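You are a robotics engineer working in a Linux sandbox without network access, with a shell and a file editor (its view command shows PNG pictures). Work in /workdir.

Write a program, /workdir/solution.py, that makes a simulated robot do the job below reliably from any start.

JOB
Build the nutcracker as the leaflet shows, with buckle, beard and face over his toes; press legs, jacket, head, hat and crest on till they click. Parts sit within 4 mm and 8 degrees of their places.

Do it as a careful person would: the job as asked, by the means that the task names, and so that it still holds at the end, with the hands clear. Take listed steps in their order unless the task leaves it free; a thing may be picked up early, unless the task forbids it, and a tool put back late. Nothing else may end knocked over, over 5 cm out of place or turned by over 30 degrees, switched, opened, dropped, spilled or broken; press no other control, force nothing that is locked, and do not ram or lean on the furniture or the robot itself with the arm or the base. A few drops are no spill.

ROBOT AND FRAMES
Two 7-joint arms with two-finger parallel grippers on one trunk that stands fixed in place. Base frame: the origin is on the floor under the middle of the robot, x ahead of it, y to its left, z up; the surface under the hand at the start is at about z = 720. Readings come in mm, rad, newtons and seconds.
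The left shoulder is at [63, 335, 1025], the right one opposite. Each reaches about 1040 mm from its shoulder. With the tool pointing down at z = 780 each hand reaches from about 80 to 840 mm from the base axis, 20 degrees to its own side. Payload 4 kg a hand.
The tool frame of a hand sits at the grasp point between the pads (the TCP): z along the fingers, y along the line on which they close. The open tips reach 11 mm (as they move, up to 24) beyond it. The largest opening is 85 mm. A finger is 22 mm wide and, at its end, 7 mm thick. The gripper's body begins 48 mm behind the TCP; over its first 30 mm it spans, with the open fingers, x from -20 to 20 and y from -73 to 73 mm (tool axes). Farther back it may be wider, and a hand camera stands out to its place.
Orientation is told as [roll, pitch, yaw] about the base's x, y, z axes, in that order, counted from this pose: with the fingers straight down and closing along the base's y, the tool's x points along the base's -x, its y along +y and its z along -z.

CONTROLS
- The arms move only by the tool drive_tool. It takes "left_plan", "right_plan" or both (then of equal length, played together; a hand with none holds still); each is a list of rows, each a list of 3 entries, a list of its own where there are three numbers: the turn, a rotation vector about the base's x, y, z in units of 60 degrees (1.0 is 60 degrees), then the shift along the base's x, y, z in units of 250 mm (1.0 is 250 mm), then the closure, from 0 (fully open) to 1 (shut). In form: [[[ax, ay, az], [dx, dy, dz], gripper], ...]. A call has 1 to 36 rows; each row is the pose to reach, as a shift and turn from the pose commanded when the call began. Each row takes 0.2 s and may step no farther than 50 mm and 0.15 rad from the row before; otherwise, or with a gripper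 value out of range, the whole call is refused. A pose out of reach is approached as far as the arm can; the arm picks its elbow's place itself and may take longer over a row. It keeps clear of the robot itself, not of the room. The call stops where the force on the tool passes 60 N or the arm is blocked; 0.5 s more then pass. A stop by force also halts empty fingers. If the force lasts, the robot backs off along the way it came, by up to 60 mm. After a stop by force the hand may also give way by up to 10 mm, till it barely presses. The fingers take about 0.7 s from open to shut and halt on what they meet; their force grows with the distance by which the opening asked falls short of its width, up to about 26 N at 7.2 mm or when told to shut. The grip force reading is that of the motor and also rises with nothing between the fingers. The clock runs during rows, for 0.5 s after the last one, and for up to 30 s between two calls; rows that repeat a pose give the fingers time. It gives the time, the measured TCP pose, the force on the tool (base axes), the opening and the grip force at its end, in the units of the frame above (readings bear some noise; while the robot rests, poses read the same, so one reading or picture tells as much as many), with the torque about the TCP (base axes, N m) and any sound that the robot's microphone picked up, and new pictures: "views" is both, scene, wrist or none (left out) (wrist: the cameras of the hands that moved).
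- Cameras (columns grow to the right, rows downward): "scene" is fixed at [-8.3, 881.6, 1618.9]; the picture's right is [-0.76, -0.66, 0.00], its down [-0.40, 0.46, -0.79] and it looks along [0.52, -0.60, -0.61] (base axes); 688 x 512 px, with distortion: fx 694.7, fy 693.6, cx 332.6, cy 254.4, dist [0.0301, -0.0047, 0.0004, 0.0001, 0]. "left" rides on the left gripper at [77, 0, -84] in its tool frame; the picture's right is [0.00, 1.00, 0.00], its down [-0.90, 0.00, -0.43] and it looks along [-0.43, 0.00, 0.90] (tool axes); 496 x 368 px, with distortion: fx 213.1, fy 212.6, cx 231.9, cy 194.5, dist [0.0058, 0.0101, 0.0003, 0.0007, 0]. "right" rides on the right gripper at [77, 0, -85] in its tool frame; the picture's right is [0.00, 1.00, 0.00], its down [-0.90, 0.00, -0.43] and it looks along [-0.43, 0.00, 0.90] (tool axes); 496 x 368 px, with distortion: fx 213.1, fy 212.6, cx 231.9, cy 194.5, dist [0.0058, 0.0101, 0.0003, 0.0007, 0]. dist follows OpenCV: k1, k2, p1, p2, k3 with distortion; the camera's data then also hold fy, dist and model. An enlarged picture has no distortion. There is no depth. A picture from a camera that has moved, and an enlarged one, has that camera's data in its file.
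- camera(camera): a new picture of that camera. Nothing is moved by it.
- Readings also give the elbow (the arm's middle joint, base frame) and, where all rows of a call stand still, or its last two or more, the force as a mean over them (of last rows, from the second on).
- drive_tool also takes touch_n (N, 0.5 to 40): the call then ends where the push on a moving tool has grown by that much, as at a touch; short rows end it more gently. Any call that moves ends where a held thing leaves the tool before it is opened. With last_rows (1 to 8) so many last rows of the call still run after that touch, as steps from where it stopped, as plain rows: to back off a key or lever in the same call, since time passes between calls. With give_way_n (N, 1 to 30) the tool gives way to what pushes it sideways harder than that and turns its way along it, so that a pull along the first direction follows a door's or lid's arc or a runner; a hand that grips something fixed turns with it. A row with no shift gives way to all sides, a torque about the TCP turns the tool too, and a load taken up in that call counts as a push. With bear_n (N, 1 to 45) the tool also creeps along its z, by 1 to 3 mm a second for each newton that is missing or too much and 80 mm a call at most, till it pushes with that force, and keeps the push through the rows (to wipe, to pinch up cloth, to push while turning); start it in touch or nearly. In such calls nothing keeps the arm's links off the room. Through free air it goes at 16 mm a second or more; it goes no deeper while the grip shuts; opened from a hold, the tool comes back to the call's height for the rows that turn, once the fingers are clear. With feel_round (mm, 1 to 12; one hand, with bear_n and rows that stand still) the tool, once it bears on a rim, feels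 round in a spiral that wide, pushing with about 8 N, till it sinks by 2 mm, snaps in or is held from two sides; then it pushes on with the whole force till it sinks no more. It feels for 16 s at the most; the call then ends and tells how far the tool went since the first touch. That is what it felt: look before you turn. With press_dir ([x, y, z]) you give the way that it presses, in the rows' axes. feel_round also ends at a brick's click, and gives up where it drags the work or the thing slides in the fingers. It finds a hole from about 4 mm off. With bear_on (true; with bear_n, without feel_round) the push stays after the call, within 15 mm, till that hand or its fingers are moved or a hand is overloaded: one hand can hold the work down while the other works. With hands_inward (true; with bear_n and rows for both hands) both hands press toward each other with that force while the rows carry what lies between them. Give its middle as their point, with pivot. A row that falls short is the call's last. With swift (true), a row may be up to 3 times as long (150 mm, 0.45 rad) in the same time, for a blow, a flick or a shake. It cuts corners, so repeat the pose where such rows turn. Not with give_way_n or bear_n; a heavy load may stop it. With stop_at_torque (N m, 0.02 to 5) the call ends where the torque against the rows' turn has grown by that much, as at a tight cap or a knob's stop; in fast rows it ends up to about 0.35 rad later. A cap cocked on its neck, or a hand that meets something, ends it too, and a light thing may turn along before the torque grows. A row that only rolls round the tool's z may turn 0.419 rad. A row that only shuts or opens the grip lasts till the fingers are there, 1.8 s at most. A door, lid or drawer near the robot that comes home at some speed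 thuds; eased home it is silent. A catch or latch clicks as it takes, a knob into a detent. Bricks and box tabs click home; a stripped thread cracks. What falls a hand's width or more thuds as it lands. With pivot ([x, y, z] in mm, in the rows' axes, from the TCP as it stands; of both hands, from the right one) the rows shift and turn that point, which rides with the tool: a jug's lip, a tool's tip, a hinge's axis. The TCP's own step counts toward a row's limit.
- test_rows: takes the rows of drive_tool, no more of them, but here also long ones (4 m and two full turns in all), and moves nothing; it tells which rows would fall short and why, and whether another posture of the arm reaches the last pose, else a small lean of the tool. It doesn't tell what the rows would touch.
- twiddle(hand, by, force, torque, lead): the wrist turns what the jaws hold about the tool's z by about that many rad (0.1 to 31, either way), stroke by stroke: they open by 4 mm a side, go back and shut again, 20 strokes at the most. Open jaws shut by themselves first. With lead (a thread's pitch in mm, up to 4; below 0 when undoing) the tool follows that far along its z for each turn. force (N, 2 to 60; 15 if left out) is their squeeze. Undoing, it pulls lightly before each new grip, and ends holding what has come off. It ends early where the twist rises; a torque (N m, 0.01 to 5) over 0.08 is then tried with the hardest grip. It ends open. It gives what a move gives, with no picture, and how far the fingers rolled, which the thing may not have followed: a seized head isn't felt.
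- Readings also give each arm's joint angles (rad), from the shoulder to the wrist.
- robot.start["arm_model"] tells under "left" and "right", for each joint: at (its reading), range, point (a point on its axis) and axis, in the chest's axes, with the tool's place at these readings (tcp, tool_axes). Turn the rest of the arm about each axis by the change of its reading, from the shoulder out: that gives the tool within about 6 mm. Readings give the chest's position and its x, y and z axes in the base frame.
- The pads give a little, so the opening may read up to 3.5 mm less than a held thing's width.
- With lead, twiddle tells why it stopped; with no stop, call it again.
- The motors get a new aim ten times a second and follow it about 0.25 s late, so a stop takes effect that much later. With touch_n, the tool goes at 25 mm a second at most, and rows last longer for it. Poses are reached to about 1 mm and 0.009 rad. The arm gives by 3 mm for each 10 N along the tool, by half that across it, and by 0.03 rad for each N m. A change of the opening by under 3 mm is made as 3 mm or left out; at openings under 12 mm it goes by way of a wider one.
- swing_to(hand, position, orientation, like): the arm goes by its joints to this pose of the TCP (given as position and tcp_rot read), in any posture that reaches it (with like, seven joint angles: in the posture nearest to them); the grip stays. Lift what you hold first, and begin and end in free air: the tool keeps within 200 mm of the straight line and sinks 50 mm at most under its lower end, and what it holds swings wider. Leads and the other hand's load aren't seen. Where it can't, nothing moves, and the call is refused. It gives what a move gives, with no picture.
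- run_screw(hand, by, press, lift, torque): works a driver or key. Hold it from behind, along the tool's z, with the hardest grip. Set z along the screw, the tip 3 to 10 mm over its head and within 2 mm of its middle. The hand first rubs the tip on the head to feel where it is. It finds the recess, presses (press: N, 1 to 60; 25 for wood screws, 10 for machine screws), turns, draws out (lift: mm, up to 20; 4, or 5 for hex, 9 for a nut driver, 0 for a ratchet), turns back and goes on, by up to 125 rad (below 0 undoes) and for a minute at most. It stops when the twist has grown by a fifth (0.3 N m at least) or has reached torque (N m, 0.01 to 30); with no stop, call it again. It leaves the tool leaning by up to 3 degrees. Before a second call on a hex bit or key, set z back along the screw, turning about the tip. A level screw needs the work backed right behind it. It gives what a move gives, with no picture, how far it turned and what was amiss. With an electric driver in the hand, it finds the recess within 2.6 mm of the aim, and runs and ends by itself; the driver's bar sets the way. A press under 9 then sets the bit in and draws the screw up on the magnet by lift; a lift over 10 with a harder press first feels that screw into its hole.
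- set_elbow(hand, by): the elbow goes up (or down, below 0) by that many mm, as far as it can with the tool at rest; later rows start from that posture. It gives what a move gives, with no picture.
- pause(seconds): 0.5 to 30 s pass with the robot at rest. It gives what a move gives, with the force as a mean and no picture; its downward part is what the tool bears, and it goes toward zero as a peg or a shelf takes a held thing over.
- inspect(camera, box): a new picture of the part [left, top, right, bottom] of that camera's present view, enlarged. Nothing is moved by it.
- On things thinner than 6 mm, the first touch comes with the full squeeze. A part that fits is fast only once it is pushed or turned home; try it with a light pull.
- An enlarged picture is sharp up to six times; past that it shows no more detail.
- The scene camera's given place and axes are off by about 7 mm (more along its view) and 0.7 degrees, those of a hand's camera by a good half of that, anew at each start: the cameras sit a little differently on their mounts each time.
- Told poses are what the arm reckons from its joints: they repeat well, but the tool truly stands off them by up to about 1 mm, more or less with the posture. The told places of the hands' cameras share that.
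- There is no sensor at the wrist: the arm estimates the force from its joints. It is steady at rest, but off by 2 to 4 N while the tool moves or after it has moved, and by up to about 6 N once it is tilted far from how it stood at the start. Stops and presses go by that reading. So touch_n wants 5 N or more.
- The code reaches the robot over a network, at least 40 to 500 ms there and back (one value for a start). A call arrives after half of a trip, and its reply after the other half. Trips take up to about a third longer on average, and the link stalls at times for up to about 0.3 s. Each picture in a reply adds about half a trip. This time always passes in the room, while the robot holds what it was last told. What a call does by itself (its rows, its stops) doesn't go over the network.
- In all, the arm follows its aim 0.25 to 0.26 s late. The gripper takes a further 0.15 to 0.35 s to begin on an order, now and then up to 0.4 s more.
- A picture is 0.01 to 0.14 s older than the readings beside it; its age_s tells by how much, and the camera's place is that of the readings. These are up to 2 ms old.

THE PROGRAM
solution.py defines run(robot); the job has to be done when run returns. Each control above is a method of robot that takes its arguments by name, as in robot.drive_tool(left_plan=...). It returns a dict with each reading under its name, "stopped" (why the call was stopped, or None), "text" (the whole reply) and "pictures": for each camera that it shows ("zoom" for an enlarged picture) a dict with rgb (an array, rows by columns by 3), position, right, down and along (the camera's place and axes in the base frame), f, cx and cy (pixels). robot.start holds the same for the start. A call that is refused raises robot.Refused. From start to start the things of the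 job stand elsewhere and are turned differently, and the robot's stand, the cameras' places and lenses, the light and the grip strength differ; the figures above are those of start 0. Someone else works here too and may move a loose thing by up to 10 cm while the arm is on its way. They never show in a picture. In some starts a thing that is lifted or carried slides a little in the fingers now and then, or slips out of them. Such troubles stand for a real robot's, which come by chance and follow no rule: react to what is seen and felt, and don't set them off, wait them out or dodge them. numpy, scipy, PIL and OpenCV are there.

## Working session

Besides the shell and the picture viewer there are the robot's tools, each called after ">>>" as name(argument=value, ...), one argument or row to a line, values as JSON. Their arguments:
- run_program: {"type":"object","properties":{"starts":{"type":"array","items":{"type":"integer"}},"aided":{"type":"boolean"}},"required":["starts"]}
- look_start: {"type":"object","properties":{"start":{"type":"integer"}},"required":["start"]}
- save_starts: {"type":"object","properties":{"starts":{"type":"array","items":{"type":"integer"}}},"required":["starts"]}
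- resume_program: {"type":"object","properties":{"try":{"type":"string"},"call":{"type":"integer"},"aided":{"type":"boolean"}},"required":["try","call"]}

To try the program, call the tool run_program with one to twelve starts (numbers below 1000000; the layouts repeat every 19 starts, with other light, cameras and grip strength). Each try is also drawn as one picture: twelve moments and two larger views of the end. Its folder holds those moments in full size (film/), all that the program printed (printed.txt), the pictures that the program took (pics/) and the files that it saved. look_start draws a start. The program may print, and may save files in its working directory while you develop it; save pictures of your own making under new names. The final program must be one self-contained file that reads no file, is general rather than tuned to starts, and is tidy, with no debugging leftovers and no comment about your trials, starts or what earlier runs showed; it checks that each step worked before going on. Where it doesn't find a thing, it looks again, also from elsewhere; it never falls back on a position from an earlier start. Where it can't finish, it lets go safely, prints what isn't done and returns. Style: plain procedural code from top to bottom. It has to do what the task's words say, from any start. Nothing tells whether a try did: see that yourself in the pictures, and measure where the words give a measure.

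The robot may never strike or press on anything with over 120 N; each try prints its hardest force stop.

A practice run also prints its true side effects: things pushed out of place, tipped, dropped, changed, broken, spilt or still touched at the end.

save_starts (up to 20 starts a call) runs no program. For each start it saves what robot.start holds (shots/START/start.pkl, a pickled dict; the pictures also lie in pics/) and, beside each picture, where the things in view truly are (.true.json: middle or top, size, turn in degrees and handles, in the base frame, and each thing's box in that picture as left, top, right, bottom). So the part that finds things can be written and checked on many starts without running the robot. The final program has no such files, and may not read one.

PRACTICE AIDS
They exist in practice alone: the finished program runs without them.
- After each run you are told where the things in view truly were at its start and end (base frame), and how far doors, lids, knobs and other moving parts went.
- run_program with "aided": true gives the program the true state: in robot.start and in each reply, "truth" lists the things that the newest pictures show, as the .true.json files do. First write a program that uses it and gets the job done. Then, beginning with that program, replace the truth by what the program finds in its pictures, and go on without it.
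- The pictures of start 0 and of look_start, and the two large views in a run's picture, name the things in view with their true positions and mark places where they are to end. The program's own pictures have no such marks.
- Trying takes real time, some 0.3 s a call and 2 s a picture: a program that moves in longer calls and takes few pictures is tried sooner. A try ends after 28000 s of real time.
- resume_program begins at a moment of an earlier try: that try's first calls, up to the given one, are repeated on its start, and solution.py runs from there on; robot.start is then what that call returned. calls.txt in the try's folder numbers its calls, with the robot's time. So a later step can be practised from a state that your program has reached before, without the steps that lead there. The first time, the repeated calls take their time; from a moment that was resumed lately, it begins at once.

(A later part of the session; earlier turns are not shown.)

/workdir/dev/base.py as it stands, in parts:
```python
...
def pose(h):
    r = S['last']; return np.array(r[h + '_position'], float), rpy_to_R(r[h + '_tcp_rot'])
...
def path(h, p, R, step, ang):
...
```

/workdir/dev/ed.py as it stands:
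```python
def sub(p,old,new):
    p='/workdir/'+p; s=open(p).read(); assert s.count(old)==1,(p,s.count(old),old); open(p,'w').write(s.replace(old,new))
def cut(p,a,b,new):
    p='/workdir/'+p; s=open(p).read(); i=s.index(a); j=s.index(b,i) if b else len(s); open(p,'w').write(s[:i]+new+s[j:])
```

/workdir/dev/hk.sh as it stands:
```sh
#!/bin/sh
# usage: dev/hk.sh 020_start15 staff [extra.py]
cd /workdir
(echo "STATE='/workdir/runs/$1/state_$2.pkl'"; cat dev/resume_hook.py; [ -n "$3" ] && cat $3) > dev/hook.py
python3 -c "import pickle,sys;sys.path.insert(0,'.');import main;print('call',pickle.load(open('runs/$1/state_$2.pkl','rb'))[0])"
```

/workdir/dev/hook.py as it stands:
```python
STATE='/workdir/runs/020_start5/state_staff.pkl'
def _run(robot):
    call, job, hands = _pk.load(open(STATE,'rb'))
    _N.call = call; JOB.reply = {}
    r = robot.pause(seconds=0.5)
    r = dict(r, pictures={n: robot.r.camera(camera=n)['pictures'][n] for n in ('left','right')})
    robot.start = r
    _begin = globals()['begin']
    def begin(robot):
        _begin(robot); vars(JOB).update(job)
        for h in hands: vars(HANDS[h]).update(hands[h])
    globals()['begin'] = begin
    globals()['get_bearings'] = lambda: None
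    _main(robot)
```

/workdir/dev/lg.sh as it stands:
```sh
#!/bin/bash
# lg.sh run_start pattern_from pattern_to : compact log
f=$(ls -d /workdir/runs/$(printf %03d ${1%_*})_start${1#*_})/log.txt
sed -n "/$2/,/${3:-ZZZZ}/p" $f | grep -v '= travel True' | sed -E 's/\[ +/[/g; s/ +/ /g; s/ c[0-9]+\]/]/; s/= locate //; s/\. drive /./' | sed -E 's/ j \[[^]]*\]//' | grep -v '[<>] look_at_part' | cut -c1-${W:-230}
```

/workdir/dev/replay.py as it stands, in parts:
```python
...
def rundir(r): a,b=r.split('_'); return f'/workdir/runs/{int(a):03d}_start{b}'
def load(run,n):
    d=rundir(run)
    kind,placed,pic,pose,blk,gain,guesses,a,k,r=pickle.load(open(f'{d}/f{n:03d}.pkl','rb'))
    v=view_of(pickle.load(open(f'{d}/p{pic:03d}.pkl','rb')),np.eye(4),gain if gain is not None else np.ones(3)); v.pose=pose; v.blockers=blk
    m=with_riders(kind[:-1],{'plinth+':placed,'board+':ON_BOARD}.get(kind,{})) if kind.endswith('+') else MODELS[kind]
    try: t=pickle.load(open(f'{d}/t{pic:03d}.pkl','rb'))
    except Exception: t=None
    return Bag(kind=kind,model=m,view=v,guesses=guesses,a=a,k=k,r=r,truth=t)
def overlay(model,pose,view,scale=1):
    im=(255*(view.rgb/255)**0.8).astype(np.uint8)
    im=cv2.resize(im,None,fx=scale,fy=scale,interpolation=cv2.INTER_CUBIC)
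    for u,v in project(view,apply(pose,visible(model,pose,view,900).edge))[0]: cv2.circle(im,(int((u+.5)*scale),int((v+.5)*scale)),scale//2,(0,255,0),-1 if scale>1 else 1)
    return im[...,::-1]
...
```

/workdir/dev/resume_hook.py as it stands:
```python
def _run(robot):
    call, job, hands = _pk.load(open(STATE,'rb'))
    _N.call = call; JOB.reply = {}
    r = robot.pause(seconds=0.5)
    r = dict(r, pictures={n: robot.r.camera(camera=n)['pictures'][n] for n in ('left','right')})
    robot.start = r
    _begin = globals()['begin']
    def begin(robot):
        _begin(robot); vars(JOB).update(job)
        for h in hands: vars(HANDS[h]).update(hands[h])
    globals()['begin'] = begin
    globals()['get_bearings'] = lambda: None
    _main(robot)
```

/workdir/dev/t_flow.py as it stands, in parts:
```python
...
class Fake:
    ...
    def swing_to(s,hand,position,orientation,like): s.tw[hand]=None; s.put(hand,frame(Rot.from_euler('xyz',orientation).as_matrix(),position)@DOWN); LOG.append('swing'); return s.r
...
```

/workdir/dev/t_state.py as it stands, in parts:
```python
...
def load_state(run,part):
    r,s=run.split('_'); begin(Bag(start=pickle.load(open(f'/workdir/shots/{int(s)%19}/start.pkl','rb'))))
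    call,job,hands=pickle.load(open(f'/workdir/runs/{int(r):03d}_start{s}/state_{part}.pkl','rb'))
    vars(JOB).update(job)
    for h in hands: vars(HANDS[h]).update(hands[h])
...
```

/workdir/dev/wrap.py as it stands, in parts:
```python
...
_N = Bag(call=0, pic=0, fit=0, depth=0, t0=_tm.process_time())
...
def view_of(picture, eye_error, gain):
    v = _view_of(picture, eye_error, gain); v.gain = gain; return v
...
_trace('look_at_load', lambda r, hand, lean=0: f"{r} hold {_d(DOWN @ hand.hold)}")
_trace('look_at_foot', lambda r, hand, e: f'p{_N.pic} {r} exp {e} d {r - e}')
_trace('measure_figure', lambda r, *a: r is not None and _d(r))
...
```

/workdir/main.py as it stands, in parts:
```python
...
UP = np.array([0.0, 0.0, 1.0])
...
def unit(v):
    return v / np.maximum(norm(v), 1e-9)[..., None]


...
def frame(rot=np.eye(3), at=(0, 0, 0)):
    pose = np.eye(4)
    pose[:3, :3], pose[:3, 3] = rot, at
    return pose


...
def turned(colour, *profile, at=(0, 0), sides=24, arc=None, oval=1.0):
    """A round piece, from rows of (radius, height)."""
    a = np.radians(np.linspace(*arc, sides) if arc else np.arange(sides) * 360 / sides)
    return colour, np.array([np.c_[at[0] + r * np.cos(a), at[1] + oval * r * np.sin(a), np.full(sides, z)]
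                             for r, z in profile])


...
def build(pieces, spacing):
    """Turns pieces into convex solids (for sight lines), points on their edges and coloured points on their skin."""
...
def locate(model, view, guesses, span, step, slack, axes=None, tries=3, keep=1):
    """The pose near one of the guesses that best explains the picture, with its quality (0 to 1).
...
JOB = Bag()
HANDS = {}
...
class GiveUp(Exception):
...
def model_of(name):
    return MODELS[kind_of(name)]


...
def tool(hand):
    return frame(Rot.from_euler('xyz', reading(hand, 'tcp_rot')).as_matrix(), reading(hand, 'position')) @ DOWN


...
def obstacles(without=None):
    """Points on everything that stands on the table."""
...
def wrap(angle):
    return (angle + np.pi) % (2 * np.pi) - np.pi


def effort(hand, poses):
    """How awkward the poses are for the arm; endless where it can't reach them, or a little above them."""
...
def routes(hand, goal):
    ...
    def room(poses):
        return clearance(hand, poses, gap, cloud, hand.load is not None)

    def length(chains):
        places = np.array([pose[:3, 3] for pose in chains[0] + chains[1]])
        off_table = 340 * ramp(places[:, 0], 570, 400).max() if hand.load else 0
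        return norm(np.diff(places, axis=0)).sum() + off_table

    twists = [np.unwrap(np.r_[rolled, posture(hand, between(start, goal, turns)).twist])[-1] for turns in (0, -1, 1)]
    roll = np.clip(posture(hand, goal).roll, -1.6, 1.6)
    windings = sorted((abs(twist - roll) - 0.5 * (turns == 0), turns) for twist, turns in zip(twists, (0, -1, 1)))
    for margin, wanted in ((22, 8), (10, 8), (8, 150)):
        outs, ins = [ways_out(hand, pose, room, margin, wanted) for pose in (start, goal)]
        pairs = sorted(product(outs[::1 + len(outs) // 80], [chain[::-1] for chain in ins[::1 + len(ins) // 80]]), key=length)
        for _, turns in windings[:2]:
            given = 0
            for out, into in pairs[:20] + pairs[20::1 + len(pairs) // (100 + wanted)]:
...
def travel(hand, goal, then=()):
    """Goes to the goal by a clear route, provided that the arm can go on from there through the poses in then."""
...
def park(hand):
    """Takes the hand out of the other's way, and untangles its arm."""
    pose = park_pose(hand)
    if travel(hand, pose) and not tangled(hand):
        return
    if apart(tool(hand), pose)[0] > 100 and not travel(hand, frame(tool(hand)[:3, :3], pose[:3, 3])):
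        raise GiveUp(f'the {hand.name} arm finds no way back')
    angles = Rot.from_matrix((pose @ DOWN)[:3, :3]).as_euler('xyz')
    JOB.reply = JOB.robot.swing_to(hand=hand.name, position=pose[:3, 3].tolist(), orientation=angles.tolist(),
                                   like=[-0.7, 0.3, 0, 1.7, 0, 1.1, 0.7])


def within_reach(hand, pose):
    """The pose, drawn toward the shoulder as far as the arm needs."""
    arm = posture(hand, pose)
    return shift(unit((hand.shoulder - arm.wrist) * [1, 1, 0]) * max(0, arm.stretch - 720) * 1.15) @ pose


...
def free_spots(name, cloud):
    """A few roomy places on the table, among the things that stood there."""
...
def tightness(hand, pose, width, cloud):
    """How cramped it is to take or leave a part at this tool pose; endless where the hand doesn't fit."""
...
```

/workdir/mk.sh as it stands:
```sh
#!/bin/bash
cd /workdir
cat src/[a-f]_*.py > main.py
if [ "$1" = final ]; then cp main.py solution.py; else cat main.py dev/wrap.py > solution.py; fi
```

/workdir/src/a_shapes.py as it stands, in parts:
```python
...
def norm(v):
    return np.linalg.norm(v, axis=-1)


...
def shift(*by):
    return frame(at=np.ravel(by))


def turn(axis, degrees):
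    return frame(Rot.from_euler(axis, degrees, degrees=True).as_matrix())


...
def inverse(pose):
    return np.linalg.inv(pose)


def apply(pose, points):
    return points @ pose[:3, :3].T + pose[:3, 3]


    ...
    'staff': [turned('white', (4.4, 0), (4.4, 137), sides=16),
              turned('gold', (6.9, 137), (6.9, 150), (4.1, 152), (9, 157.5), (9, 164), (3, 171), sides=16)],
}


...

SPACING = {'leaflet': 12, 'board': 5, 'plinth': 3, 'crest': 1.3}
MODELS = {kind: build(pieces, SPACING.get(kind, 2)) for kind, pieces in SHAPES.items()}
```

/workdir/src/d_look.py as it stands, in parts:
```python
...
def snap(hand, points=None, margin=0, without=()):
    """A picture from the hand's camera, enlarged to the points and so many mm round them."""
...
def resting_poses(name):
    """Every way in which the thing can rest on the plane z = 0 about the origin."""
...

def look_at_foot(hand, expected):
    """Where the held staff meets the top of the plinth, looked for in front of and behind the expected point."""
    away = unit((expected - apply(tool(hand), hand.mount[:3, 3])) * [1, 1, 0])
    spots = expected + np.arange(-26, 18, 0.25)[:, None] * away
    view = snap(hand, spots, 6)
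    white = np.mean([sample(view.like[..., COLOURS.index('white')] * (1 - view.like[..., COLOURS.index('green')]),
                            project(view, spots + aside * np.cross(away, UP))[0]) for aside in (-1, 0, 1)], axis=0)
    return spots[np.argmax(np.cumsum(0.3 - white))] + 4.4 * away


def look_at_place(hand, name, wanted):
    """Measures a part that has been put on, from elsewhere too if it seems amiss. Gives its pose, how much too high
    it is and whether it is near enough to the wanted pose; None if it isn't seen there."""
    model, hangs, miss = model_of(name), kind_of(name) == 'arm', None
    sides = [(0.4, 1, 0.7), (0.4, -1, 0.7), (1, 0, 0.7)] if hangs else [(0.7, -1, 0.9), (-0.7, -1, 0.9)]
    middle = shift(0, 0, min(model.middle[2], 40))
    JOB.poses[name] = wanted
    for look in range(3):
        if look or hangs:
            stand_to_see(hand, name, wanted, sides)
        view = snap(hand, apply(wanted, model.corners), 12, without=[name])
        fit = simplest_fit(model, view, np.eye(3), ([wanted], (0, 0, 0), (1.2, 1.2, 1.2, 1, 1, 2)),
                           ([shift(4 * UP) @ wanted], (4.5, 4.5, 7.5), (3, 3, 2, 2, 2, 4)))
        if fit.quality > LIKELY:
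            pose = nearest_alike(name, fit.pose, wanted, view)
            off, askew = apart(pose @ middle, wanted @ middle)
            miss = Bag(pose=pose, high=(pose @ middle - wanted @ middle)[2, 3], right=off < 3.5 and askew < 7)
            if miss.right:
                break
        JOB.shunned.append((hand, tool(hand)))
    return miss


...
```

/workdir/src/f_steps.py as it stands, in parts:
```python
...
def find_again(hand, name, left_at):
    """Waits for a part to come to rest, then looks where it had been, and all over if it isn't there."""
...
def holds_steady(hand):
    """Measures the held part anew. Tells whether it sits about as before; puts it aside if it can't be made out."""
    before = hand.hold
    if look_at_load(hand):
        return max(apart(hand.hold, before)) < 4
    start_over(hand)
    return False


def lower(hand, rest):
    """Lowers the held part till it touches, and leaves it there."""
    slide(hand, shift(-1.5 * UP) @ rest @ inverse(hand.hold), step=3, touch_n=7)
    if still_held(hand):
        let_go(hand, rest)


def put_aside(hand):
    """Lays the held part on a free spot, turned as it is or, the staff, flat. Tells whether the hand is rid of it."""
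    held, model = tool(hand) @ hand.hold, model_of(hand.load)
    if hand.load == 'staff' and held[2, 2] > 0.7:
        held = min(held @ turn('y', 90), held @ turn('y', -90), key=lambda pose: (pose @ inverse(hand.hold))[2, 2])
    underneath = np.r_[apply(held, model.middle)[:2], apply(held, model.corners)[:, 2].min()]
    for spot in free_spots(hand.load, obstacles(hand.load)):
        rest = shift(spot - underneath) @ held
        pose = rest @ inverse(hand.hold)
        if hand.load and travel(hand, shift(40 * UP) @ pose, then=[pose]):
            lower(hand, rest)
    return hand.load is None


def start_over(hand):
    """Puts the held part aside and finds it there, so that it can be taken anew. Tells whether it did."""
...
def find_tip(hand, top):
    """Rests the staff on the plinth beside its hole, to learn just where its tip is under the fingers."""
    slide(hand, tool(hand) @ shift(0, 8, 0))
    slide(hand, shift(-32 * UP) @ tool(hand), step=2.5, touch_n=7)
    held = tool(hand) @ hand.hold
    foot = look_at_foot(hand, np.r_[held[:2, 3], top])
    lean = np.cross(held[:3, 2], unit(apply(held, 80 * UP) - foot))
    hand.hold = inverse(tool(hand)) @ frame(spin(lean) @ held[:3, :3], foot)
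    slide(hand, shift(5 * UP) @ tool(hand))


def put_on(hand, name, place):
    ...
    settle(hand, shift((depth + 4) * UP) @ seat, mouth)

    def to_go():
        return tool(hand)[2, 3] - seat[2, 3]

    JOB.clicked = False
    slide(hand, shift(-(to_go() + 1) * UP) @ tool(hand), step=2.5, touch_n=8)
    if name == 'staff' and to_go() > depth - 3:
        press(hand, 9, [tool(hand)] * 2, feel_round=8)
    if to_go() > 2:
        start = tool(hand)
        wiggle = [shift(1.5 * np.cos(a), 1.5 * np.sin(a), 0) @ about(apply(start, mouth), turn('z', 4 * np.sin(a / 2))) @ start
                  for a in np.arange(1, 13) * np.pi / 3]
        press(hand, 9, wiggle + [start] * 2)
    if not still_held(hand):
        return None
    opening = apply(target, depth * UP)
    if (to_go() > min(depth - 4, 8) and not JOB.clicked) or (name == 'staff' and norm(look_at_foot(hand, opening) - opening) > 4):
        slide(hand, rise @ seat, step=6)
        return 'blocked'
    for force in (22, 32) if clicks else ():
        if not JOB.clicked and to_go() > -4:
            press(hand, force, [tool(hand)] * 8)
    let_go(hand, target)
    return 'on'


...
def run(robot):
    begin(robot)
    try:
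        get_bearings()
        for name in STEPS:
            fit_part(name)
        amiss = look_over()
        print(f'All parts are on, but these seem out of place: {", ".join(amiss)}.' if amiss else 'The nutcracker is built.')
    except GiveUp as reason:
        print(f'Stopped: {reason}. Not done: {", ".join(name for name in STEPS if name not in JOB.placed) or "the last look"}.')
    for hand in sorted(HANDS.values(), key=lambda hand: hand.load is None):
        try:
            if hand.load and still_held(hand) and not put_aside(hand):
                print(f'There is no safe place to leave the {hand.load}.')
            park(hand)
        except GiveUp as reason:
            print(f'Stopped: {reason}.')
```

View /tmp/a.png

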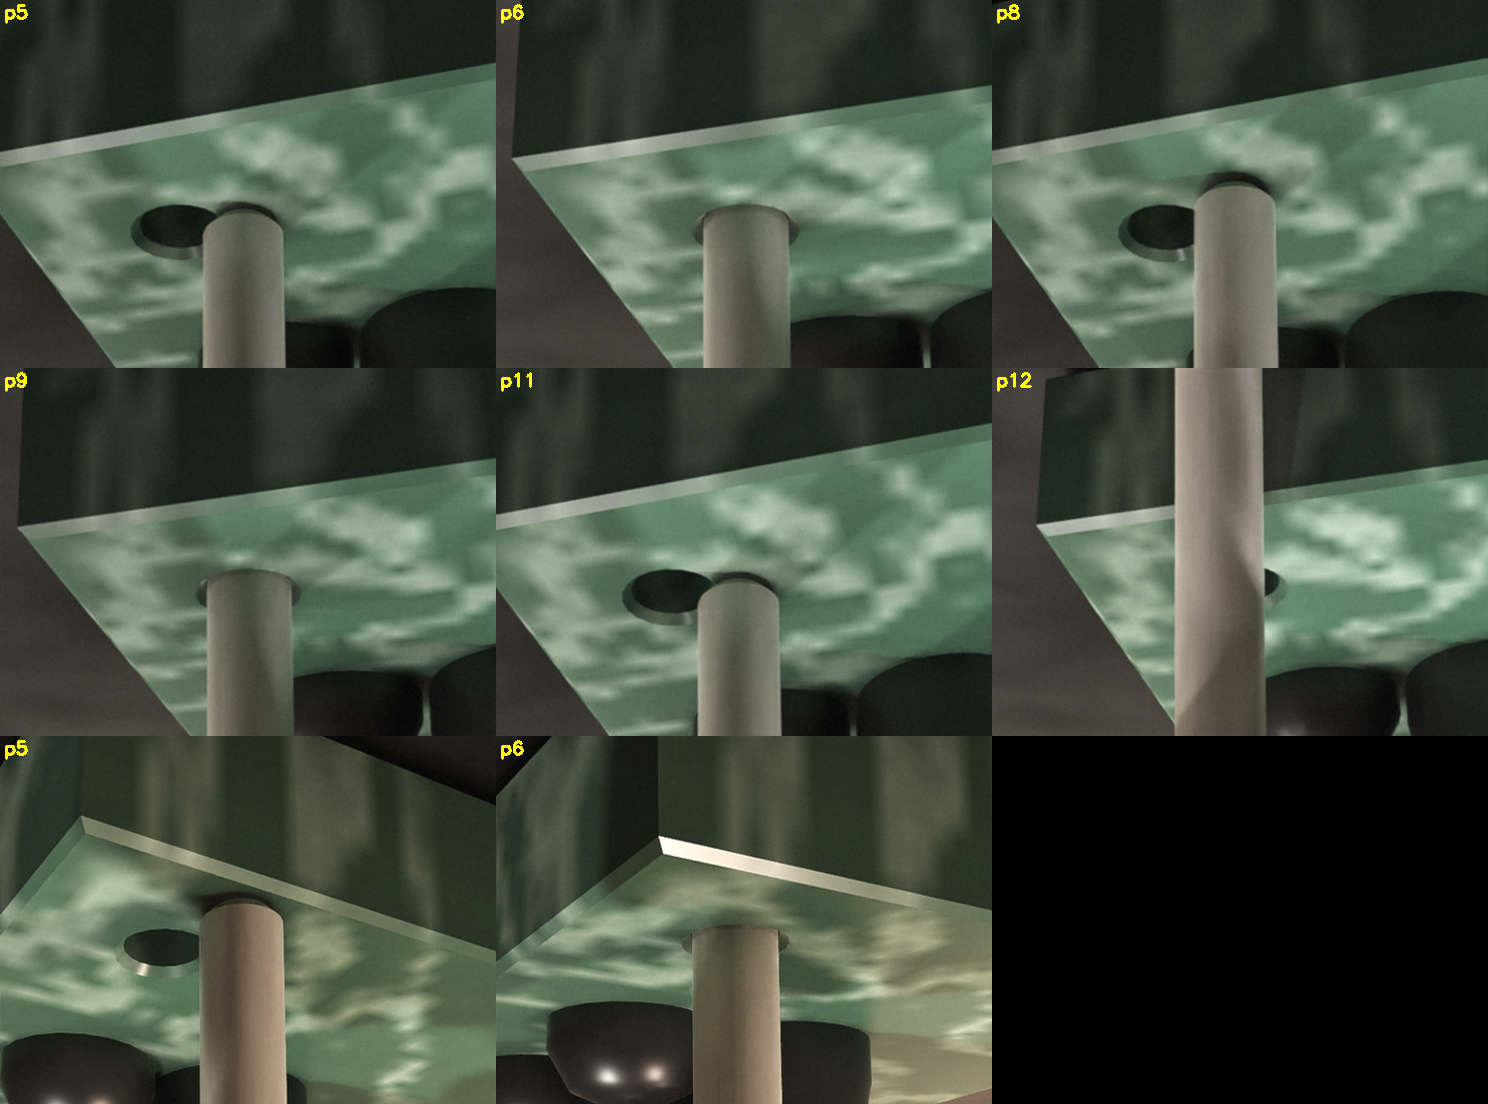

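```bash
cd /workdir && cat > dev/t_foot.py <<'E'
import sys; sys.path.insert(0,'/workdir/dev')
from replay import *
from t_state import load_state
import cv2
FOOT=build([turned('white',(3.7,0),(4.4,0.7),(4.4,6),sides=16)],1)
ims=[]
for run,src,h,cases in (('28_10','20_10','left',[(5,[648.8,42.8,743.9]),(8,[646.9,42.7,744.2]),(11,[646.7,42.8,743.9])]),('27_15','20_15','left',[(5,[632.6,72.7,743.7])])):
    load_state(src,'staff'); hand=HANDS[h]
    for p,exp in cases:
        v=view_of(pickle.load(open(f'{rundir(run)}/p{p:03d}.pkl','rb')),hand.eye_error,hand.gain); exp=np.array(exp)
        away=unit((exp-v.pose[:3,3])*[1,1,0]); axes=np.c_[away,np.cross(UP,away),UP]
        for off in (0,9,-9):
            fit=locate(FOOT,v,[frame(axes,exp+off*away)],(16,1.5,0),0.5,(2,1,0.01,0.1,0.1,0.1),axes)
            print(run,p,off,'q%.2f'%fit.quality,(fit.pose[:3,3]-exp)@axes)
        ims.append(overlay(FOOT,fit.pose,v))
cv2.imwrite('/tmp/a.png',np.vstack([np.hstack(ims[i:i+2]) for i in (0,2)]))
E
python3 dev/t_foot.py; ls runs/028_start10/film; grep -n '^45[0-3] \|^5[0-9] ' runs/028_start10/calls.txt | head
```

```text
28_10 5 0 q0.72 [-1.4 -0.1  0. ]
28_10 5 9 q0.72 [-1.5 -0.1  0. ]
28_10 5 -9 q0.72 [-1.4 -0.1  0. ]
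28_10 8 0 q0.75 [-6.2 -0.3  0. ]
28_10 8 9 q0.75 [-6.2 -0.3  0. ]
28_10 8 -9 q0.75 [-6.2 -0.3  0. ]
28_10 11 0 q0.74 [-0.6 -0.2  0. ]
28_10 11 9 q0.74 [-0.6 -0.2  0. ]
28_10 11 -9 q0.74 [-0.6 -0.2  0. ]
27_15 5 0 q0.68 [-7.1  0.4  0. ]
27_15 5 9 q0.68 [-7.1  0.4  0. ]
27_15 5 -9 q0.68 [-7.1  0.4  0. ]
00_0s.png
01_36s.png
02_73s.png
03_108s.png
04_158s.png
05_220s.png
06_312s.png
07_440s.png
08_610s.png
09_715s.png
10_853s.png
11_963s.png
50:50 69.3 s drive_tool
51:51 69.5 s inspect
52:52 70.2 s test_rows
53:53 72.7 s drive_tool
54:54 74.5 s drive_tool
55:55 74.7 s inspect
56:56 75.3 s test_rows
57:57 77.2 s drive_tool
58:58 77.5 s inspect
59:59 77.9 s test_rows
```

View /tmp/a.png

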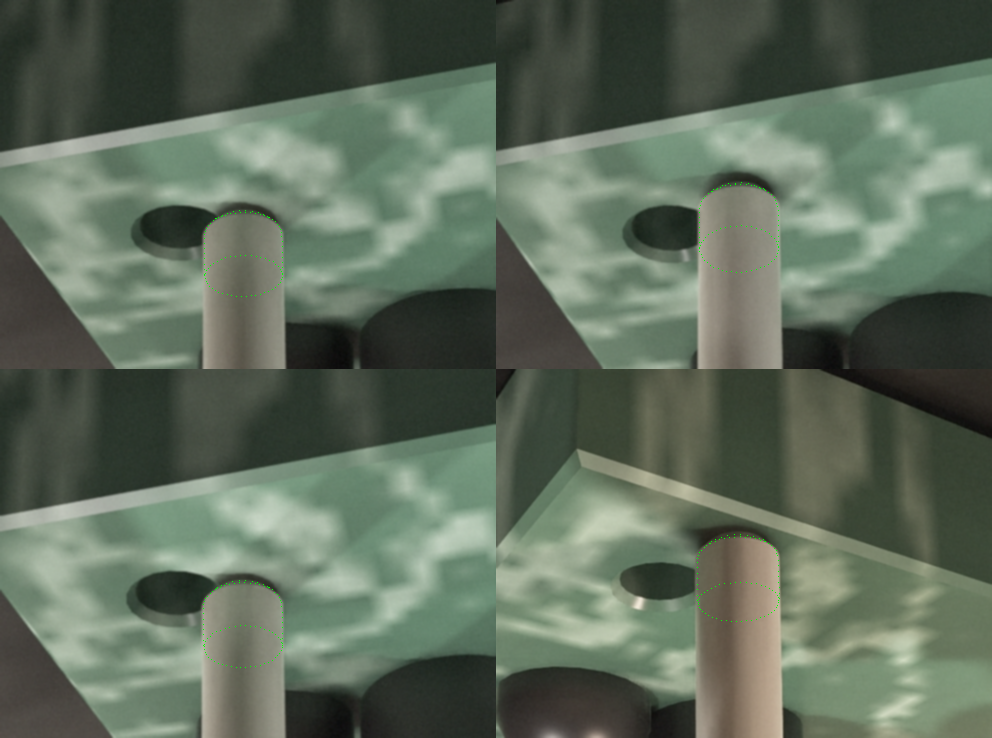

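```bash
cd /workdir && tail -8 src/a_shapes.py && python3 - <<'E'
import sys; sys.path.insert(0,'/workdir/dev')
from ed import *
C,D,P,F=['src/'+n+'.py' for n in ('c_arm','d_look','e_plan','f_steps')]
cut(D,'def look_at_foot(hand, expected):','def look_at_place','''def look_at_tip(hand, expected):
    """Where the tip of the held staff rests on the plinth, looked for in front of and behind the expected point."""
    away = unit((expected - apply(tool(hand), hand.mount[:3, 3])) * [1, 1, 0])
    axes = np.c_[away, np.cross(UP, away), UP]
    view = snap(hand, np.array([expected - 22 * away, expected + 22 * away]), 6, without=['staff', 'plinth'])
    fit = locate(MODELS['tip'], view, [frame(axes, expected)], (16, 1.5, 0), 0.5, (2, 1, 0.01, 0.1, 0.1, 0.1), axes)
    return fit.pose[:3, 3] if fit.quality > 0.55 else expected


''')
sub('src/a_shapes.py',"(9, 164), (3, 171), sides=16)],\n","(9, 164), (3, 171), sides=16)],\n    'tip': [turned('white', (3.7, 0), (4.4, 0.7), (4.4, 6), sides=16)],\n")
sub('src/a_shapes.py',"'crest': 1.3}","'crest': 1.3, 'tip': 1}")
sub(F,"foot = look_at_foot(","foot = look_at_tip(")
sub('dev/wrap.py',"'look_at_foot'","'look_at_tip'")
sub(F,"""    opening = apply(target, depth * UP)
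    if (to_go() > min(depth - 4, 8) and not JOB.clicked) or (name == 'staff' and norm(look_at_foot(hand, opening) - opening) > 4):
""","""    if to_go() > min(depth - 4, 8) and not JOB.clicked:
""")
sub(F,"feel_round=8","feel_round=4")
sub(C,"""    twists = [np.unwrap""","""    if room(goal[None])[0] < -2.5:
        return
    twists = [np.unwrap""")
cut(F,"    for spot in free_spots(hand.load, obstacles(hand.load)):","    return hand.load is None","""    cloud = obstacles(hand.load)
    for yaw, spot in product((0, 45, -45, 90, -90, 135, -135, 180), free_spots(hand.load, cloud)):
        rest = shift(spot) @ turn('z', yaw) @ shift(-underneath) @ held
        pose = rest @ inverse(hand.hold)
        if (hand.load and effort(hand, pose) + tightness(hand, shift(20 * UP) @ pose, hand.width, cloud) < 9
                and travel(hand, shift(40 * UP) @ pose, then=[pose])):
            lower(hand, rest)
""")
cut(C,"    JOB.reply = JOB.robot.swing_to(","def within_reach","""    with suppress(JOB.robot.Refused):
        JOB.reply = JOB.robot.swing_to(hand=hand.name, position=pose[:3, 3].tolist(), orientation=angles.tolist(),
                                       like=[-0.7, 0.3, 0, 1.7, 0, 1.1, 0.7])


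""")
sub(F,"""    except GiveUp as reason:
        print(f'Stopped: {reason}. Not""","""    except (GiveUp, robot.Refused) as reason:
        print(f'Stopped: {reason}. Not""")
sub(F,"""        except GiveUp as reason:""","""        except (GiveUp, robot.Refused) as reason:""")
E
sed -n 1,16p src/a_shapes.py
```

```text
        meet = (planes[:, 3] - 0.03 - start @ planes[:, :3].T) / np.where(np.abs(rate) < 1e-9, 1e-9, rate)
        enter = np.where(rate < 0, meet, 0).max(1).clip(0)
        out |= enter < np.minimum(np.where(rate >= 0, meet, 1e4).min(1), norm(eye - points))
    return out


SPACING = {'leaflet': 12, 'board': 5, 'plinth': 3, 'crest': 1.3}
MODELS = {kind: build(pieces, SPACING.get(kind, 2)) for kind, pieces in SHAPES.items()}
"""Builds the nutcracker: finds each part with the hand cameras, plans a grip for it and presses it on.

Lengths are in mm. A pose is a 4x4 matrix. A part's z is its upright axis and its front is -y.
"""
from itertools import product
from types import SimpleNamespace as Bag

import cv2
import numpy as np
from scipy.ndimage import maximum_filter, minimum_filter
from scipy.optimize import least_squares
from scipy.spatial import ConvexHull, Delaunay, cKDTree
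from scipy.spatial.transform import Rotation as Rot

UP = np.array([0.0, 0.0, 1.0])
COLOURS = ['red', 'gold', 'wood', 'skin', 'blue', 'green', 'white', 'black']
```

```bash
cd /workdir && sed -i 's/^from itertools import product$/from contextlib import suppress\nfrom itertools import product/' src/a_shapes.py && ./mk.sh && cat > /tmp/x.py <<'E'
_lift = lift
def lift(hand, name, grip, lean):
    _lift(hand, name, grip, lean)
    if not getattr(_N,'once',0): _N.once = 1; start_over(hand)
look_over = lambda: []
E
dev/hk.sh 020_start10 staff /tmp/x.py
```

```text
call 397
```

>>> resume_program(
  try="020_start10",
  call=397,
  aided=true,
)

```text
start 10: the program ran to its end; ended at 882 s after 66 calls; force stops 0; side effects: none; picture: runs/029_start10/film.png
truly, at the start (base frame, mm): nutcracker plinth middle [646.0, 93.0, 738.0], turned 68.0 degrees; coat skirt middle [570.0, -130.0, 746.0], turned -141.0 degrees; buckled belt middle [691.0, 488.0, 746.0], turned -92.0 degrees; sleeved arm middle [759.0, 409.0, 795.0], turned -92.0 degrees; sleeved arm middle [762.0, 472.0, 795.0], turned 88.0 degrees; parade staff middle [632.0, 485.0, 810.0], turned -92.0 degrees; booted leg middle [598.0, 386.0, 780.0], turned -92.0 degrees; booted leg middle [658.0, 384.0, 780.0], turned -92.0 degrees; braided jacket middle [874.0, -242.0, 747.0], turned -126.0 degrees; painted head middle [668.0, -250.0, 746.0], turned -44.0 degrees; tall hat middle [681.0, -75.0, 744.0], turned 28.0 degrees; hat crest middle [806.0, -181.0, 729.0], turned 100.0 degrees; nutcracker parts board middle [686.0, 443.0, 775.0], turned -92.0 degrees
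truly, at the end (base frame, mm): nutcracker plinth middle [646.0, 93.0, 738.0], turned 67.0 degrees; coat skirt middle [646.0, 93.0, 838.0], turned -113.0 degrees; buckled belt middle [647.0, 92.0, 846.0], turned 67.0 degrees; sleeved arm middle [633.0, 64.0, 874.0], turned -112.0 degrees; parade staff middle [656.0, 37.0, 813.0], turned 26.0 degrees; booted leg middle [652.0, 106.0, 784.0], turned 157.0 degrees; booted leg middle [640.0, 79.0, 784.0], turned -97.0 degrees; braided jacket middle [641.0, 95.0, 890.0], turned 68.0 degrees; painted head middle [649.0, 92.0, 944.0], turned 68.0 degrees; tall hat middle [646.0, 93.0, 984.0], turned 64.0 degrees; hat crest middle [646.0, 93.0, 1013.0], turned -46.0 degrees; nutcracker parts board middle [686.0, 443.0, 775.0], turned -92.0 degrees
The nutcracker is built.
```

```bash
cd /workdir && W=170 dev/lg.sh 29_10 'fit_part staff' | grep -v 'holds_steady\|look_at_load' | head -70
```

```text
[398 t740] > fit_part staff
[398 t740] = plan staff left w8.8 lean0 tilt 50 at [630.3 498.2 805.9] goal 23 end [653.8 40.7 727.4][0. 0. 52.5]
[398 t740] > take staff
[400 t740] .l 9 [619. 547.2 847.8] F [2.9 -1.5 -1.1] gap 23.0 
[401 t750] f1 p1 board q0.80 e0.87 c0.70 n3 [686.1 442.4 719.4][0.1 -0.4 -92.2] ERR [0. -0.3 -0.8] yaw -0 tilt 0/0
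[402 t750] f2 p2 staff q0.85 e0.79 c0.95 n3 [632.8 483.4 724.5][-0. -0.1 -77.5] ERR [0.8 -1.4 -0. ] yaw -0 tilt 0/0
[403 t750] .l 17 {'touch_n': 10} [629.3 497.5 805.8] F [1.4 -0.5 -0.8] gap 23.0 
[404 t756] f3 p3 staff q0.84 e0.89 c0.77 n3 [633.9 479.2 724.4][-0. 0.1 -79.3] ERR [1.9 -5.9 -0.1] yaw -0 tilt 0/0
[405 t756] .l 1 [629.5 497.7 806.1] F [1.4 -0.7 -0.9] gap 9.0 
[406 t758] .l 6 [629. 498. 834.3] F [1.2 -0.1 -1.1] gap 9.0 
[406 t760] > put_aside left
[406 t760] > park right
[408 t760] .r 11 [429.7 -599.5 999.8] F [1.4 -0.2 -1.7] gap 32.0 
[410 t763] .l 22 [646.6 278.4 782.6] F [-1.1 1. 1.6] gap 9.0 
[411 t769] .l 15 {'touch_n': 7} [647.1 277.4 745.8] F [-1. 1. 2.3] gap 9.0 ["stopped in row 15 (left hand): the force on the tool changed by as much as was asked; the com
[412 t772] .l 1 [647.1 277.4 745.8] F [-0.7 1.4 1.5] gap 23.8 
[413 t774] .l 7 [638. 262.6 808.5] F [-1.2 0.4 1.6] gap 23.8 
[413 t776] < put_aside True
[414 t776] . pause l 0 {'seconds': 2} [638. 262.6 808.2] F [-1.1 0.3 1.7] gap 23.8 
[415 t779] f4 p4 staff q0.94 e0.92 c0.97 n3 [692.1 346.9 732. ]zyz[-122.7 91.2 48.7] ERR [0.9 -0. 3.2] yaw 0 tilt 91/88
[415 t779] f5 p4 staff q0.92 e0.88 c0.97 n75 [691.9 347.2 731.9]zyz[-122.5 91. -30.4] ERR [0.9 0.1 3.3] yaw -0 tilt 91/88
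[415 t779] = plan staff left w8.8 lean0 tilt 41 at [649.6 280.9 749.6] goal 23 end [653.8 40.7 727.4][0. 0. 52.5]
[415 t779] > take staff
[417 t779] .l 8 [626.4 244.8 798.5] F [-1.1 -0.7 1.8] gap 23.8 
[418 t784] f6 p5 staff q0.88 e0.84 c0.95 n3 [692.3 346.7 733. ]zyz[-122.7 90.8 2.9] ERR [1.1 -0.3 4.8] yaw 0 tilt 91/88
[418 t784] f7 p5 staff q0.90 e0.86 c0.96 n75 [692.2 346.6 733. ]zyz[-122.8 90.9 -9.6] ERR [1. -0.3 4.7] yaw -0 tilt 91/88
[419 t784] .l 16 {'touch_n': 10} [649.3 280.9 750.5] F [-1.1 0.2 1.9] gap 23.8 
[420 t790] f8 p6 staff q0.97 e0.99 c0.85 n3 [688.5 341.8 732.5]zyz[-122.8 90.6 -4.9] ERR [-2.8 -5.1 4.6] yaw -0 tilt 91/88
[421 t790] .l 6 [627.5 244.9 799.6] F [-0.8 0.8 0.7] gap 23.8 
[421 t792] = plan staff right w8.8 lean0 tilt 41 at [646. 275.8 750.9] goal 2 end [653.8 40.7 727.4][0. 0. 97.5]
[421 t792] > take staff
[421 t792] > park left
[423 t792] .l 10 [429.4 600.1 999.3] F [-0.4 -1.2 1.1] gap 23.8 
[425 t798] .r 21 [623.6 240.2 800.3] F [-2. 2.1 -1.5] gap 22.6 
[426 t804] f9 p7 staff q0.89 e0.86 c0.95 n3 [691.6 346.6 734.7]zyz[-122.9 91.4 -7.1] ERR [0.1 -0.1 5.7] yaw 0 tilt 91/88
[426 t804] f10 p7 staff q0.88 e0.84 c0.95 n75 [691.7 346.6 730.8]zyz[-123. 89.8 12.1] ERR [0.1 -0.2 4.2] yaw -0 tilt 90/88
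[427 t804] .r 17 {'touch_n': 10} [648.8 280.5 750.3] F [1.2 -0.7 -1.6] gap 22.6 
[428 t809] f11 p8 staff q0.97 e0.99 c0.89 n3 [688.7 343.2 730.9]zyz[-122.9 89.8 -3.7] ERR [-2.7 -3.6 4.2] yaw -0 tilt 90/88
[429 t809] .r 7 [623.2 240.7 800.3] F [-1.7 1.7 -0.4] gap 22.6 
[429 t812] = plan staff left w8.8 lean0 tilt 27 at [648.7 281.3 751.7] goal 10 end [653.8 40.7 727.4][0. 0. -142.5]
[429 t812] > take staff
[429 t812] > park right
[431 t812] .r 21 [429.7 -600.7 999.8] F [2.6 -1.3 -0.8] gap 22.6 
[433 t821] .l 12 [632.4 256.8 809.5] F [-1.2 0.8 1.7] gap 23.8 
[434 t825] f12 p9 staff q0.88 e0.84 c0.93 n3 [691.7 345.6 730.5]zyz[-122.8 90. -178.7] ERR [0.3 -1.3 3.5] yaw -0 tilt 90/88
[434 t825] f13 p9 staff q0.90 e0.86 c0.97 n75 [691.6 345.6 723.4]zyz[-122.8 87.7 2. ] ERR [0.3 -1.2 -0.2] yaw 0 tilt 88/88
[434 t825] = plan staff left w8.8 lean0 tilt 12 at [638.4 263.1 748.2] goal 10 end [653.8 40.7 727.4][0. 0. -142.5]
[434 t825] > take staff
[436 t825] .l 7 [631.8 252.3 811.5] F [-1.5 0.3 1.5] gap 23.8 
[437 t832] f14 p10 staff q0.90 e0.87 c0.96 n3 [691.9 346. 723.2]zyz[-122.7 87.5 178.9] ERR [0.7 -0.9 -0.2] yaw -0 tilt 88/88
[437 t832] f15 p10 staff q0.89 e0.84 c0.97 n75 [691.7 345.7 723.4]zyz[-122.7 87.3 169.7] ERR [0.6 -1.2 0.5] yaw 0 tilt 87/88
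[438 t832] .l 17 {'touch_n': 10} [639.1 263.1 749. ] F [-2. 0.5 2.1] gap 23.8 
[439 t838] f16 p11 staff q0.90 e0.88 c0.94 n3 [691.5 346.1 723.3]zyz[-122.7 87.8 178.3] ERR [0.3 -0.8 -0.4] yaw 0 tilt 88/88
[440 t838] .l 2 [638.3 263.4 748.2] F [-1.3 0.4 1.7] gap 23.8 
[441 t840] .l 1 [638.3 263.4 748.2] F [-0.9 1.1 1.1] gap 9.0 
[442 t841] .l 6 [637.9 262.9 776.5] F [-0.8 0.4 1.3] gap 9.0 
[442 t843] = plan staff left w9.0 lean0 tilt 76 at [637.1 27.9 826.6] goal 10 end [653.8 40.7 727.4][0. 0. -142.5]
[442 t843] > put_on left staff
[444 t843] .l 25 [510. -6.2 884.6] F [0.1 -1. 1.3] gap 9.0 
[445 t852] .l 11 [637.6 28.5 881.9] F [-0.6 -0.6 0.6] gap 9.0 
[446 t854] f17 p12 plinth+ q0.74 e0.65 c0.90 n5 [646.4 92.2 719.8][-0.2 -0. 67.6] ERR [0.3 -0.8 0.3] yaw 1 tilt 0/0
[446 t854] = measure_figure [654.3 38. 726.4][0.2 0.1 -142.4]
[448 t854] .l 9 [637.6 25.5 863.3] F [-0.6 -0.4 1.6] gap 9.0 
[449 t859] .l 2 [641.9 18.5 863.2] F [0.5 -0.3 0.6] gap 9.0 
[450 t860] .l 14 {'touch_n': 7} [642.1 18.6 845. ] F [0.5 -0.4 2.2] gap 9.0 ["stopped in row 11 (left hand): the force on the tool changed by as much as was asked; the co
[451 t863] f18 p13 tip q0.72 e0.68 c0.78 n1 [659.3 31.3 743.9][0. -0. 36.8] 
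[451 t863] = look_at_tip p13 [659.3 31.3 743.9] exp [659.2 31.6 743.9] d [0.1 -0.3 -0. ]
[452 t863] .l 2 [642.5 18.8 850.1] F [-1.3 -0.4 1.2] gap 9.0 
[453 t865] .l 2 [637.1 26.1 848.9] F [-0.2 -0.4 0.7] gap 9.0 
[454 t866] .l 10 {'touch_n': 8} [636.6 25.3 828. ] F [-1.2 1. 3.5] gap 9.0 
```

```bash
cd /workdir && python3 - <<'E'
import sys; sys.path.insert(0,'/workdir/dev')
from ed import *
C,D,P,F=['src/'+n+'.py' for n in ('c_arm','d_look','e_plan','f_steps')]
sub(F,"""        return False
    find_again(hand, name, JOB.poses[name])
""","""        return False
    left_at = JOB.poses[name]
    under = shift(*apply(left_at, model_of(name).middle * UP)[:2], JOB.table)
    JOB.poses[name] = under @ max(resting_poses(name), key=lambda pose: np.sum(pose[:3, :3] * left_at[:3, :3] * [1, 1, 9]))
    find_again(hand, name, left_at)
""")
E
./mk.sh; rm dev/hook.py
```

```text
(no output)
```

>>> run_program(
  starts=[6,7,8,9],
  aided=true,
)

```text
start 6: the program ran to its end; ended at 717 s after 378 calls; force stops 0; side effects: none; picture: runs/030_start6/film.png
truly, at the start (base frame, mm): nutcracker plinth middle [640.0, 123.0, 738.0], turned 113.0 degrees; coat skirt middle [635.0, -15.0, 746.0], turned -122.0 degrees; buckled belt middle [697.0, 510.0, 746.0], turned -100.0 degrees; sleeved arm middle [753.0, 422.0, 795.0], turned -100.0 degrees; sleeved arm middle [765.0, 485.0, 795.0], turned 80.0 degrees; parade staff middle [638.0, 516.0, 810.0], turned -100.0 degrees; booted leg middle [591.0, 423.0, 780.0], turned -100.0 degrees; booted leg middle [650.0, 412.0, 780.0], turned -100.0 degrees; braided jacket middle [669.0, -176.0, 747.0], turned 101.0 degrees; painted head middle [562.0, -283.0, 746.0], turned -160.0 degrees; tall hat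 middle [810.0, -160.0, 744.0], turned -115.0 degrees; hat crest middle [697.0, -346.0, 729.0], turned -153.0 degrees; nutcracker parts board middle [685.0, 467.0, 775.0], turned -100.0 degrees
truly, at the end (base frame, mm): nutcracker plinth middle [640.0, 123.0, 738.0], turned 113.0 degrees; coat skirt middle [641.0, 123.0, 838.0], turned -66.0 degrees; buckled belt middle [641.0, 123.0, 846.0], turned 113.0 degrees; sleeved arm middle [628.0, 152.0, 874.0], turned 113.0 degrees; sleeved arm middle [653.0, 94.0, 874.0], turned -67.0 degrees; parade staff middle [599.0, 302.0, 727.0], turned -143.0 degrees; booted leg middle [635.0, 136.0, 784.0], turned -171.0 degrees; booted leg middle [646.0, 110.0, 784.0], turned -98.0 degrees; braided jacket middle [636.0, 121.0, 890.0], turned 113.0 degrees; painted head middle [644.0, 124.0, 944.0], turned 113.0 degrees; tall hat middle [641.0, 122.0, 984.0], turned -106.0 degrees; hat crest middle [641.0, 122.0, 1014.0], turned -83.0 degrees; nutcracker parts board middle [685.0, 467.0, 775.0], turned -100.0 degrees
Stopped: the staff would not go on. Not done: staff.

start 7: the program ran to its end; ended at 618 s after 409 calls; force stops 0; side effects: none; picture: runs/030_start7/film.png
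truly, at the start (base frame, mm): nutcracker plinth middle [667.0, 135.0, 738.0], turned -64.0 degrees; coat skirt middle [666.0, -279.0, 746.0], turned -128.0 degrees; buckled belt middle [706.0, 415.0, 746.0], turned -106.0 degrees; sleeved arm middle [754.0, 322.0, 795.0], turned -106.0 degrees; sleeved arm middle [771.0, 383.0, 795.0], turned 74.0 degrees; parade staff middle [649.0, 427.0, 810.0], turned -106.0 degrees; booted leg middle [592.0, 339.0, 780.0], turned -106.0 degrees; booted leg middle [650.0, 322.0, 780.0], turned -106.0 degrees; braided jacket middle [662.0, -110.0, 747.0], turned 118.0 degrees; painted head middle [703.0, -470.0, 746.0], turned 43.0 degrees; tall hat middle [778.0, -299.0, 744.0], turned -56.0 degrees; hat crest middle [751.0, -387.0, 729.0], turned 22.0 degrees; nutcracker parts board middle [690.0, 373.0, 775.0], turned -106.0 degrees
truly, at the end (base frame, mm): nutcracker plinth middle [667.0, 135.0, 738.0], turned -64.0 degrees; coat skirt middle [668.0, 135.0, 838.0], turned -64.0 degrees; buckled belt middle [666.0, 135.0, 846.0], turned -64.0 degrees; sleeved arm middle [654.0, 164.0, 874.0], turned 116.0 degrees; sleeved arm middle [682.0, 107.0, 874.0], turned -64.0 degrees; parade staff middle [624.0, 166.0, 813.0], turned -94.0 degrees; booted leg middle [674.0, 122.0, 784.0], turned -138.0 degrees; booted leg middle [661.0, 148.0, 784.0], turned 42.0 degrees; braided jacket middle [672.0, 137.0, 890.0], turned -64.0 degrees; painted head middle [665.0, 134.0, 944.0], turned -61.0 degrees; tall hat middle [668.0, 135.0, 984.0], turned -28.0 degrees; hat crest middle [668.0, 135.0, 1013.0], turned -89.0 degrees; nutcracker parts board middle [690.0, 373.0, 775.0], turned -106.0 degrees
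The nutcracker is built.

start 8: the program ran to its end; ended at 858 s after 504 calls; force stops 0; side effects: none; picture: runs/030_start8/film.png
truly, at the start (base frame, mm): nutcracker plinth middle [641.0, 129.0, 738.0], turned 24.0 degrees; coat skirt middle [906.0, -220.0, 746.0], turned 13.0 degrees; buckled belt middle [661.0, 469.0, 746.0], turned -85.0 degrees; sleeved arm middle [739.0, 399.0, 795.0], turned -85.0 degrees; sleeved arm middle [734.0, 463.0, 795.0], turned 95.0 degrees; parade staff middle [603.0, 459.0, 810.0], turned -85.0 degrees; booted leg middle [583.0, 356.0, 780.0], turned -85.0 degrees; booted leg middle [643.0, 362.0, 780.0], turned -85.0 degrees; braided jacket middle [575.0, -185.0, 747.0], turned 115.0 degrees; painted head middle [613.0, -313.0, 746.0], turned 147.0 degrees; tall hat middle [576.0, -12.0, 744.0], turned 66.0 degrees; hat crest middle [745.0, -239.0, 729.0], turned -142.0 degrees; nutcracker parts board middle [662.0, 424.0, 775.0], turned -85.0 degrees
truly, at the end (base frame, mm): nutcracker plinth middle [641.0, 129.0, 738.0], turned 24.0 degrees; coat skirt middle [641.0, 129.0, 838.0], turned 23.0 degrees; buckled belt middle [642.0, 128.0, 846.0], turned 23.0 degrees; sleeved arm middle [612.0, 117.0, 874.0], turned -157.0 degrees; sleeved arm middle [670.0, 141.0, 874.0], turned 23.0 degrees; parade staff middle [609.0, 84.0, 812.0], turned 48.0 degrees; booted leg middle [654.0, 135.0, 784.0], turned -36.0 degrees; booted leg middle [627.0, 123.0, 784.0], turned -111.0 degrees; braided jacket middle [639.0, 133.0, 890.0], turned 23.0 degrees; painted head middle [642.0, 126.0, 944.0], turned 22.0 degrees; tall hat middle [641.0, 129.0, 984.0], turned 44.0 degrees; hat crest middle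 [641.0, 129.0, 1013.0], turned -83.0 degrees; nutcracker parts board middle [662.0, 424.0, 775.0], turned -85.0 degrees
solution.py:1784: UserWarning: Gimbal lock detected. Setting third angle to zero since it is not possible to uniquely determine all angles.
  if show is not None: _log('=', name, show(r, *a, **k))
The skirt slipped out of the right hand.
The arm 2 slipped out of the left hand.
The nutcracker is built.

start 9: the program ran to its end; ended at 304 s after 153 calls; force stops 0; side effects: none; picture: runs/030_start9/film.png
truly, at the start (base frame, mm): nutcracker plinth middle [646.0, 75.0, 738.0], turned 4.0 degrees; coat skirt middle [798.0, -258.0, 746.0], turned 172.0 degrees; buckled belt middle [710.0, 435.0, 746.0], turned -98.0 degrees; sleeved arm middle [770.0, 349.0, 795.0], turned -98.0 degrees; sleeved arm middle [779.0, 412.0, 795.0], turned 82.0 degrees; parade staff middle [651.0, 438.0, 810.0], turned -98.0 degrees; booted leg middle [608.0, 343.0, 780.0], turned -98.0 degrees; booted leg middle [667.0, 335.0, 780.0], turned -98.0 degrees; braided jacket middle [703.0, -365.0, 747.0], turned 94.0 degrees; painted head middle [587.0, -158.0, 746.0], turned 113.0 degrees; tall hat middle [697.0, -144.0, 744.0], turned 170.0 degrees; hat crest middle [643.0, -240.0, 729.0], turned -90.0 degrees; nutcracker parts board middle [700.0, 391.0, 775.0], turned -98.0 degrees
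truly, at the end (base frame, mm): nutcracker plinth middle [646.0, 75.0, 738.0], turned 4.0 degrees; coat skirt middle [646.0, 75.0, 838.0], turned -176.0 degrees; buckled belt middle [710.0, 435.0, 746.0], turned -98.0 degrees; sleeved arm middle [770.0, 349.0, 795.0], turned -98.0 degrees; sleeved arm middle [779.0, 412.0, 795.0], turned 82.0 degrees; parade staff middle [651.0, 438.0, 810.0], turned -98.0 degrees; booted leg middle [661.0, 76.0, 784.0], turned -57.0 degrees; booted leg middle [632.0, 74.0, 784.0], turned -174.0 degrees; painted head middle [587.0, -158.0, 746.0], turned 113.0 degrees; tall hat middle [697.0, -144.0, 744.0], turned 170.0 degrees; hat crest middle [643.0, -240.0, 729.0], turned -90.0 degrees; nutcracker parts board middle [700.0, 391.0, 775.0], turned -98.0 degrees
Stopped: no grip takes the belt to its place. Not done: belt, jacket, arm 1, arm 2, head, hat, crest, staff.
```

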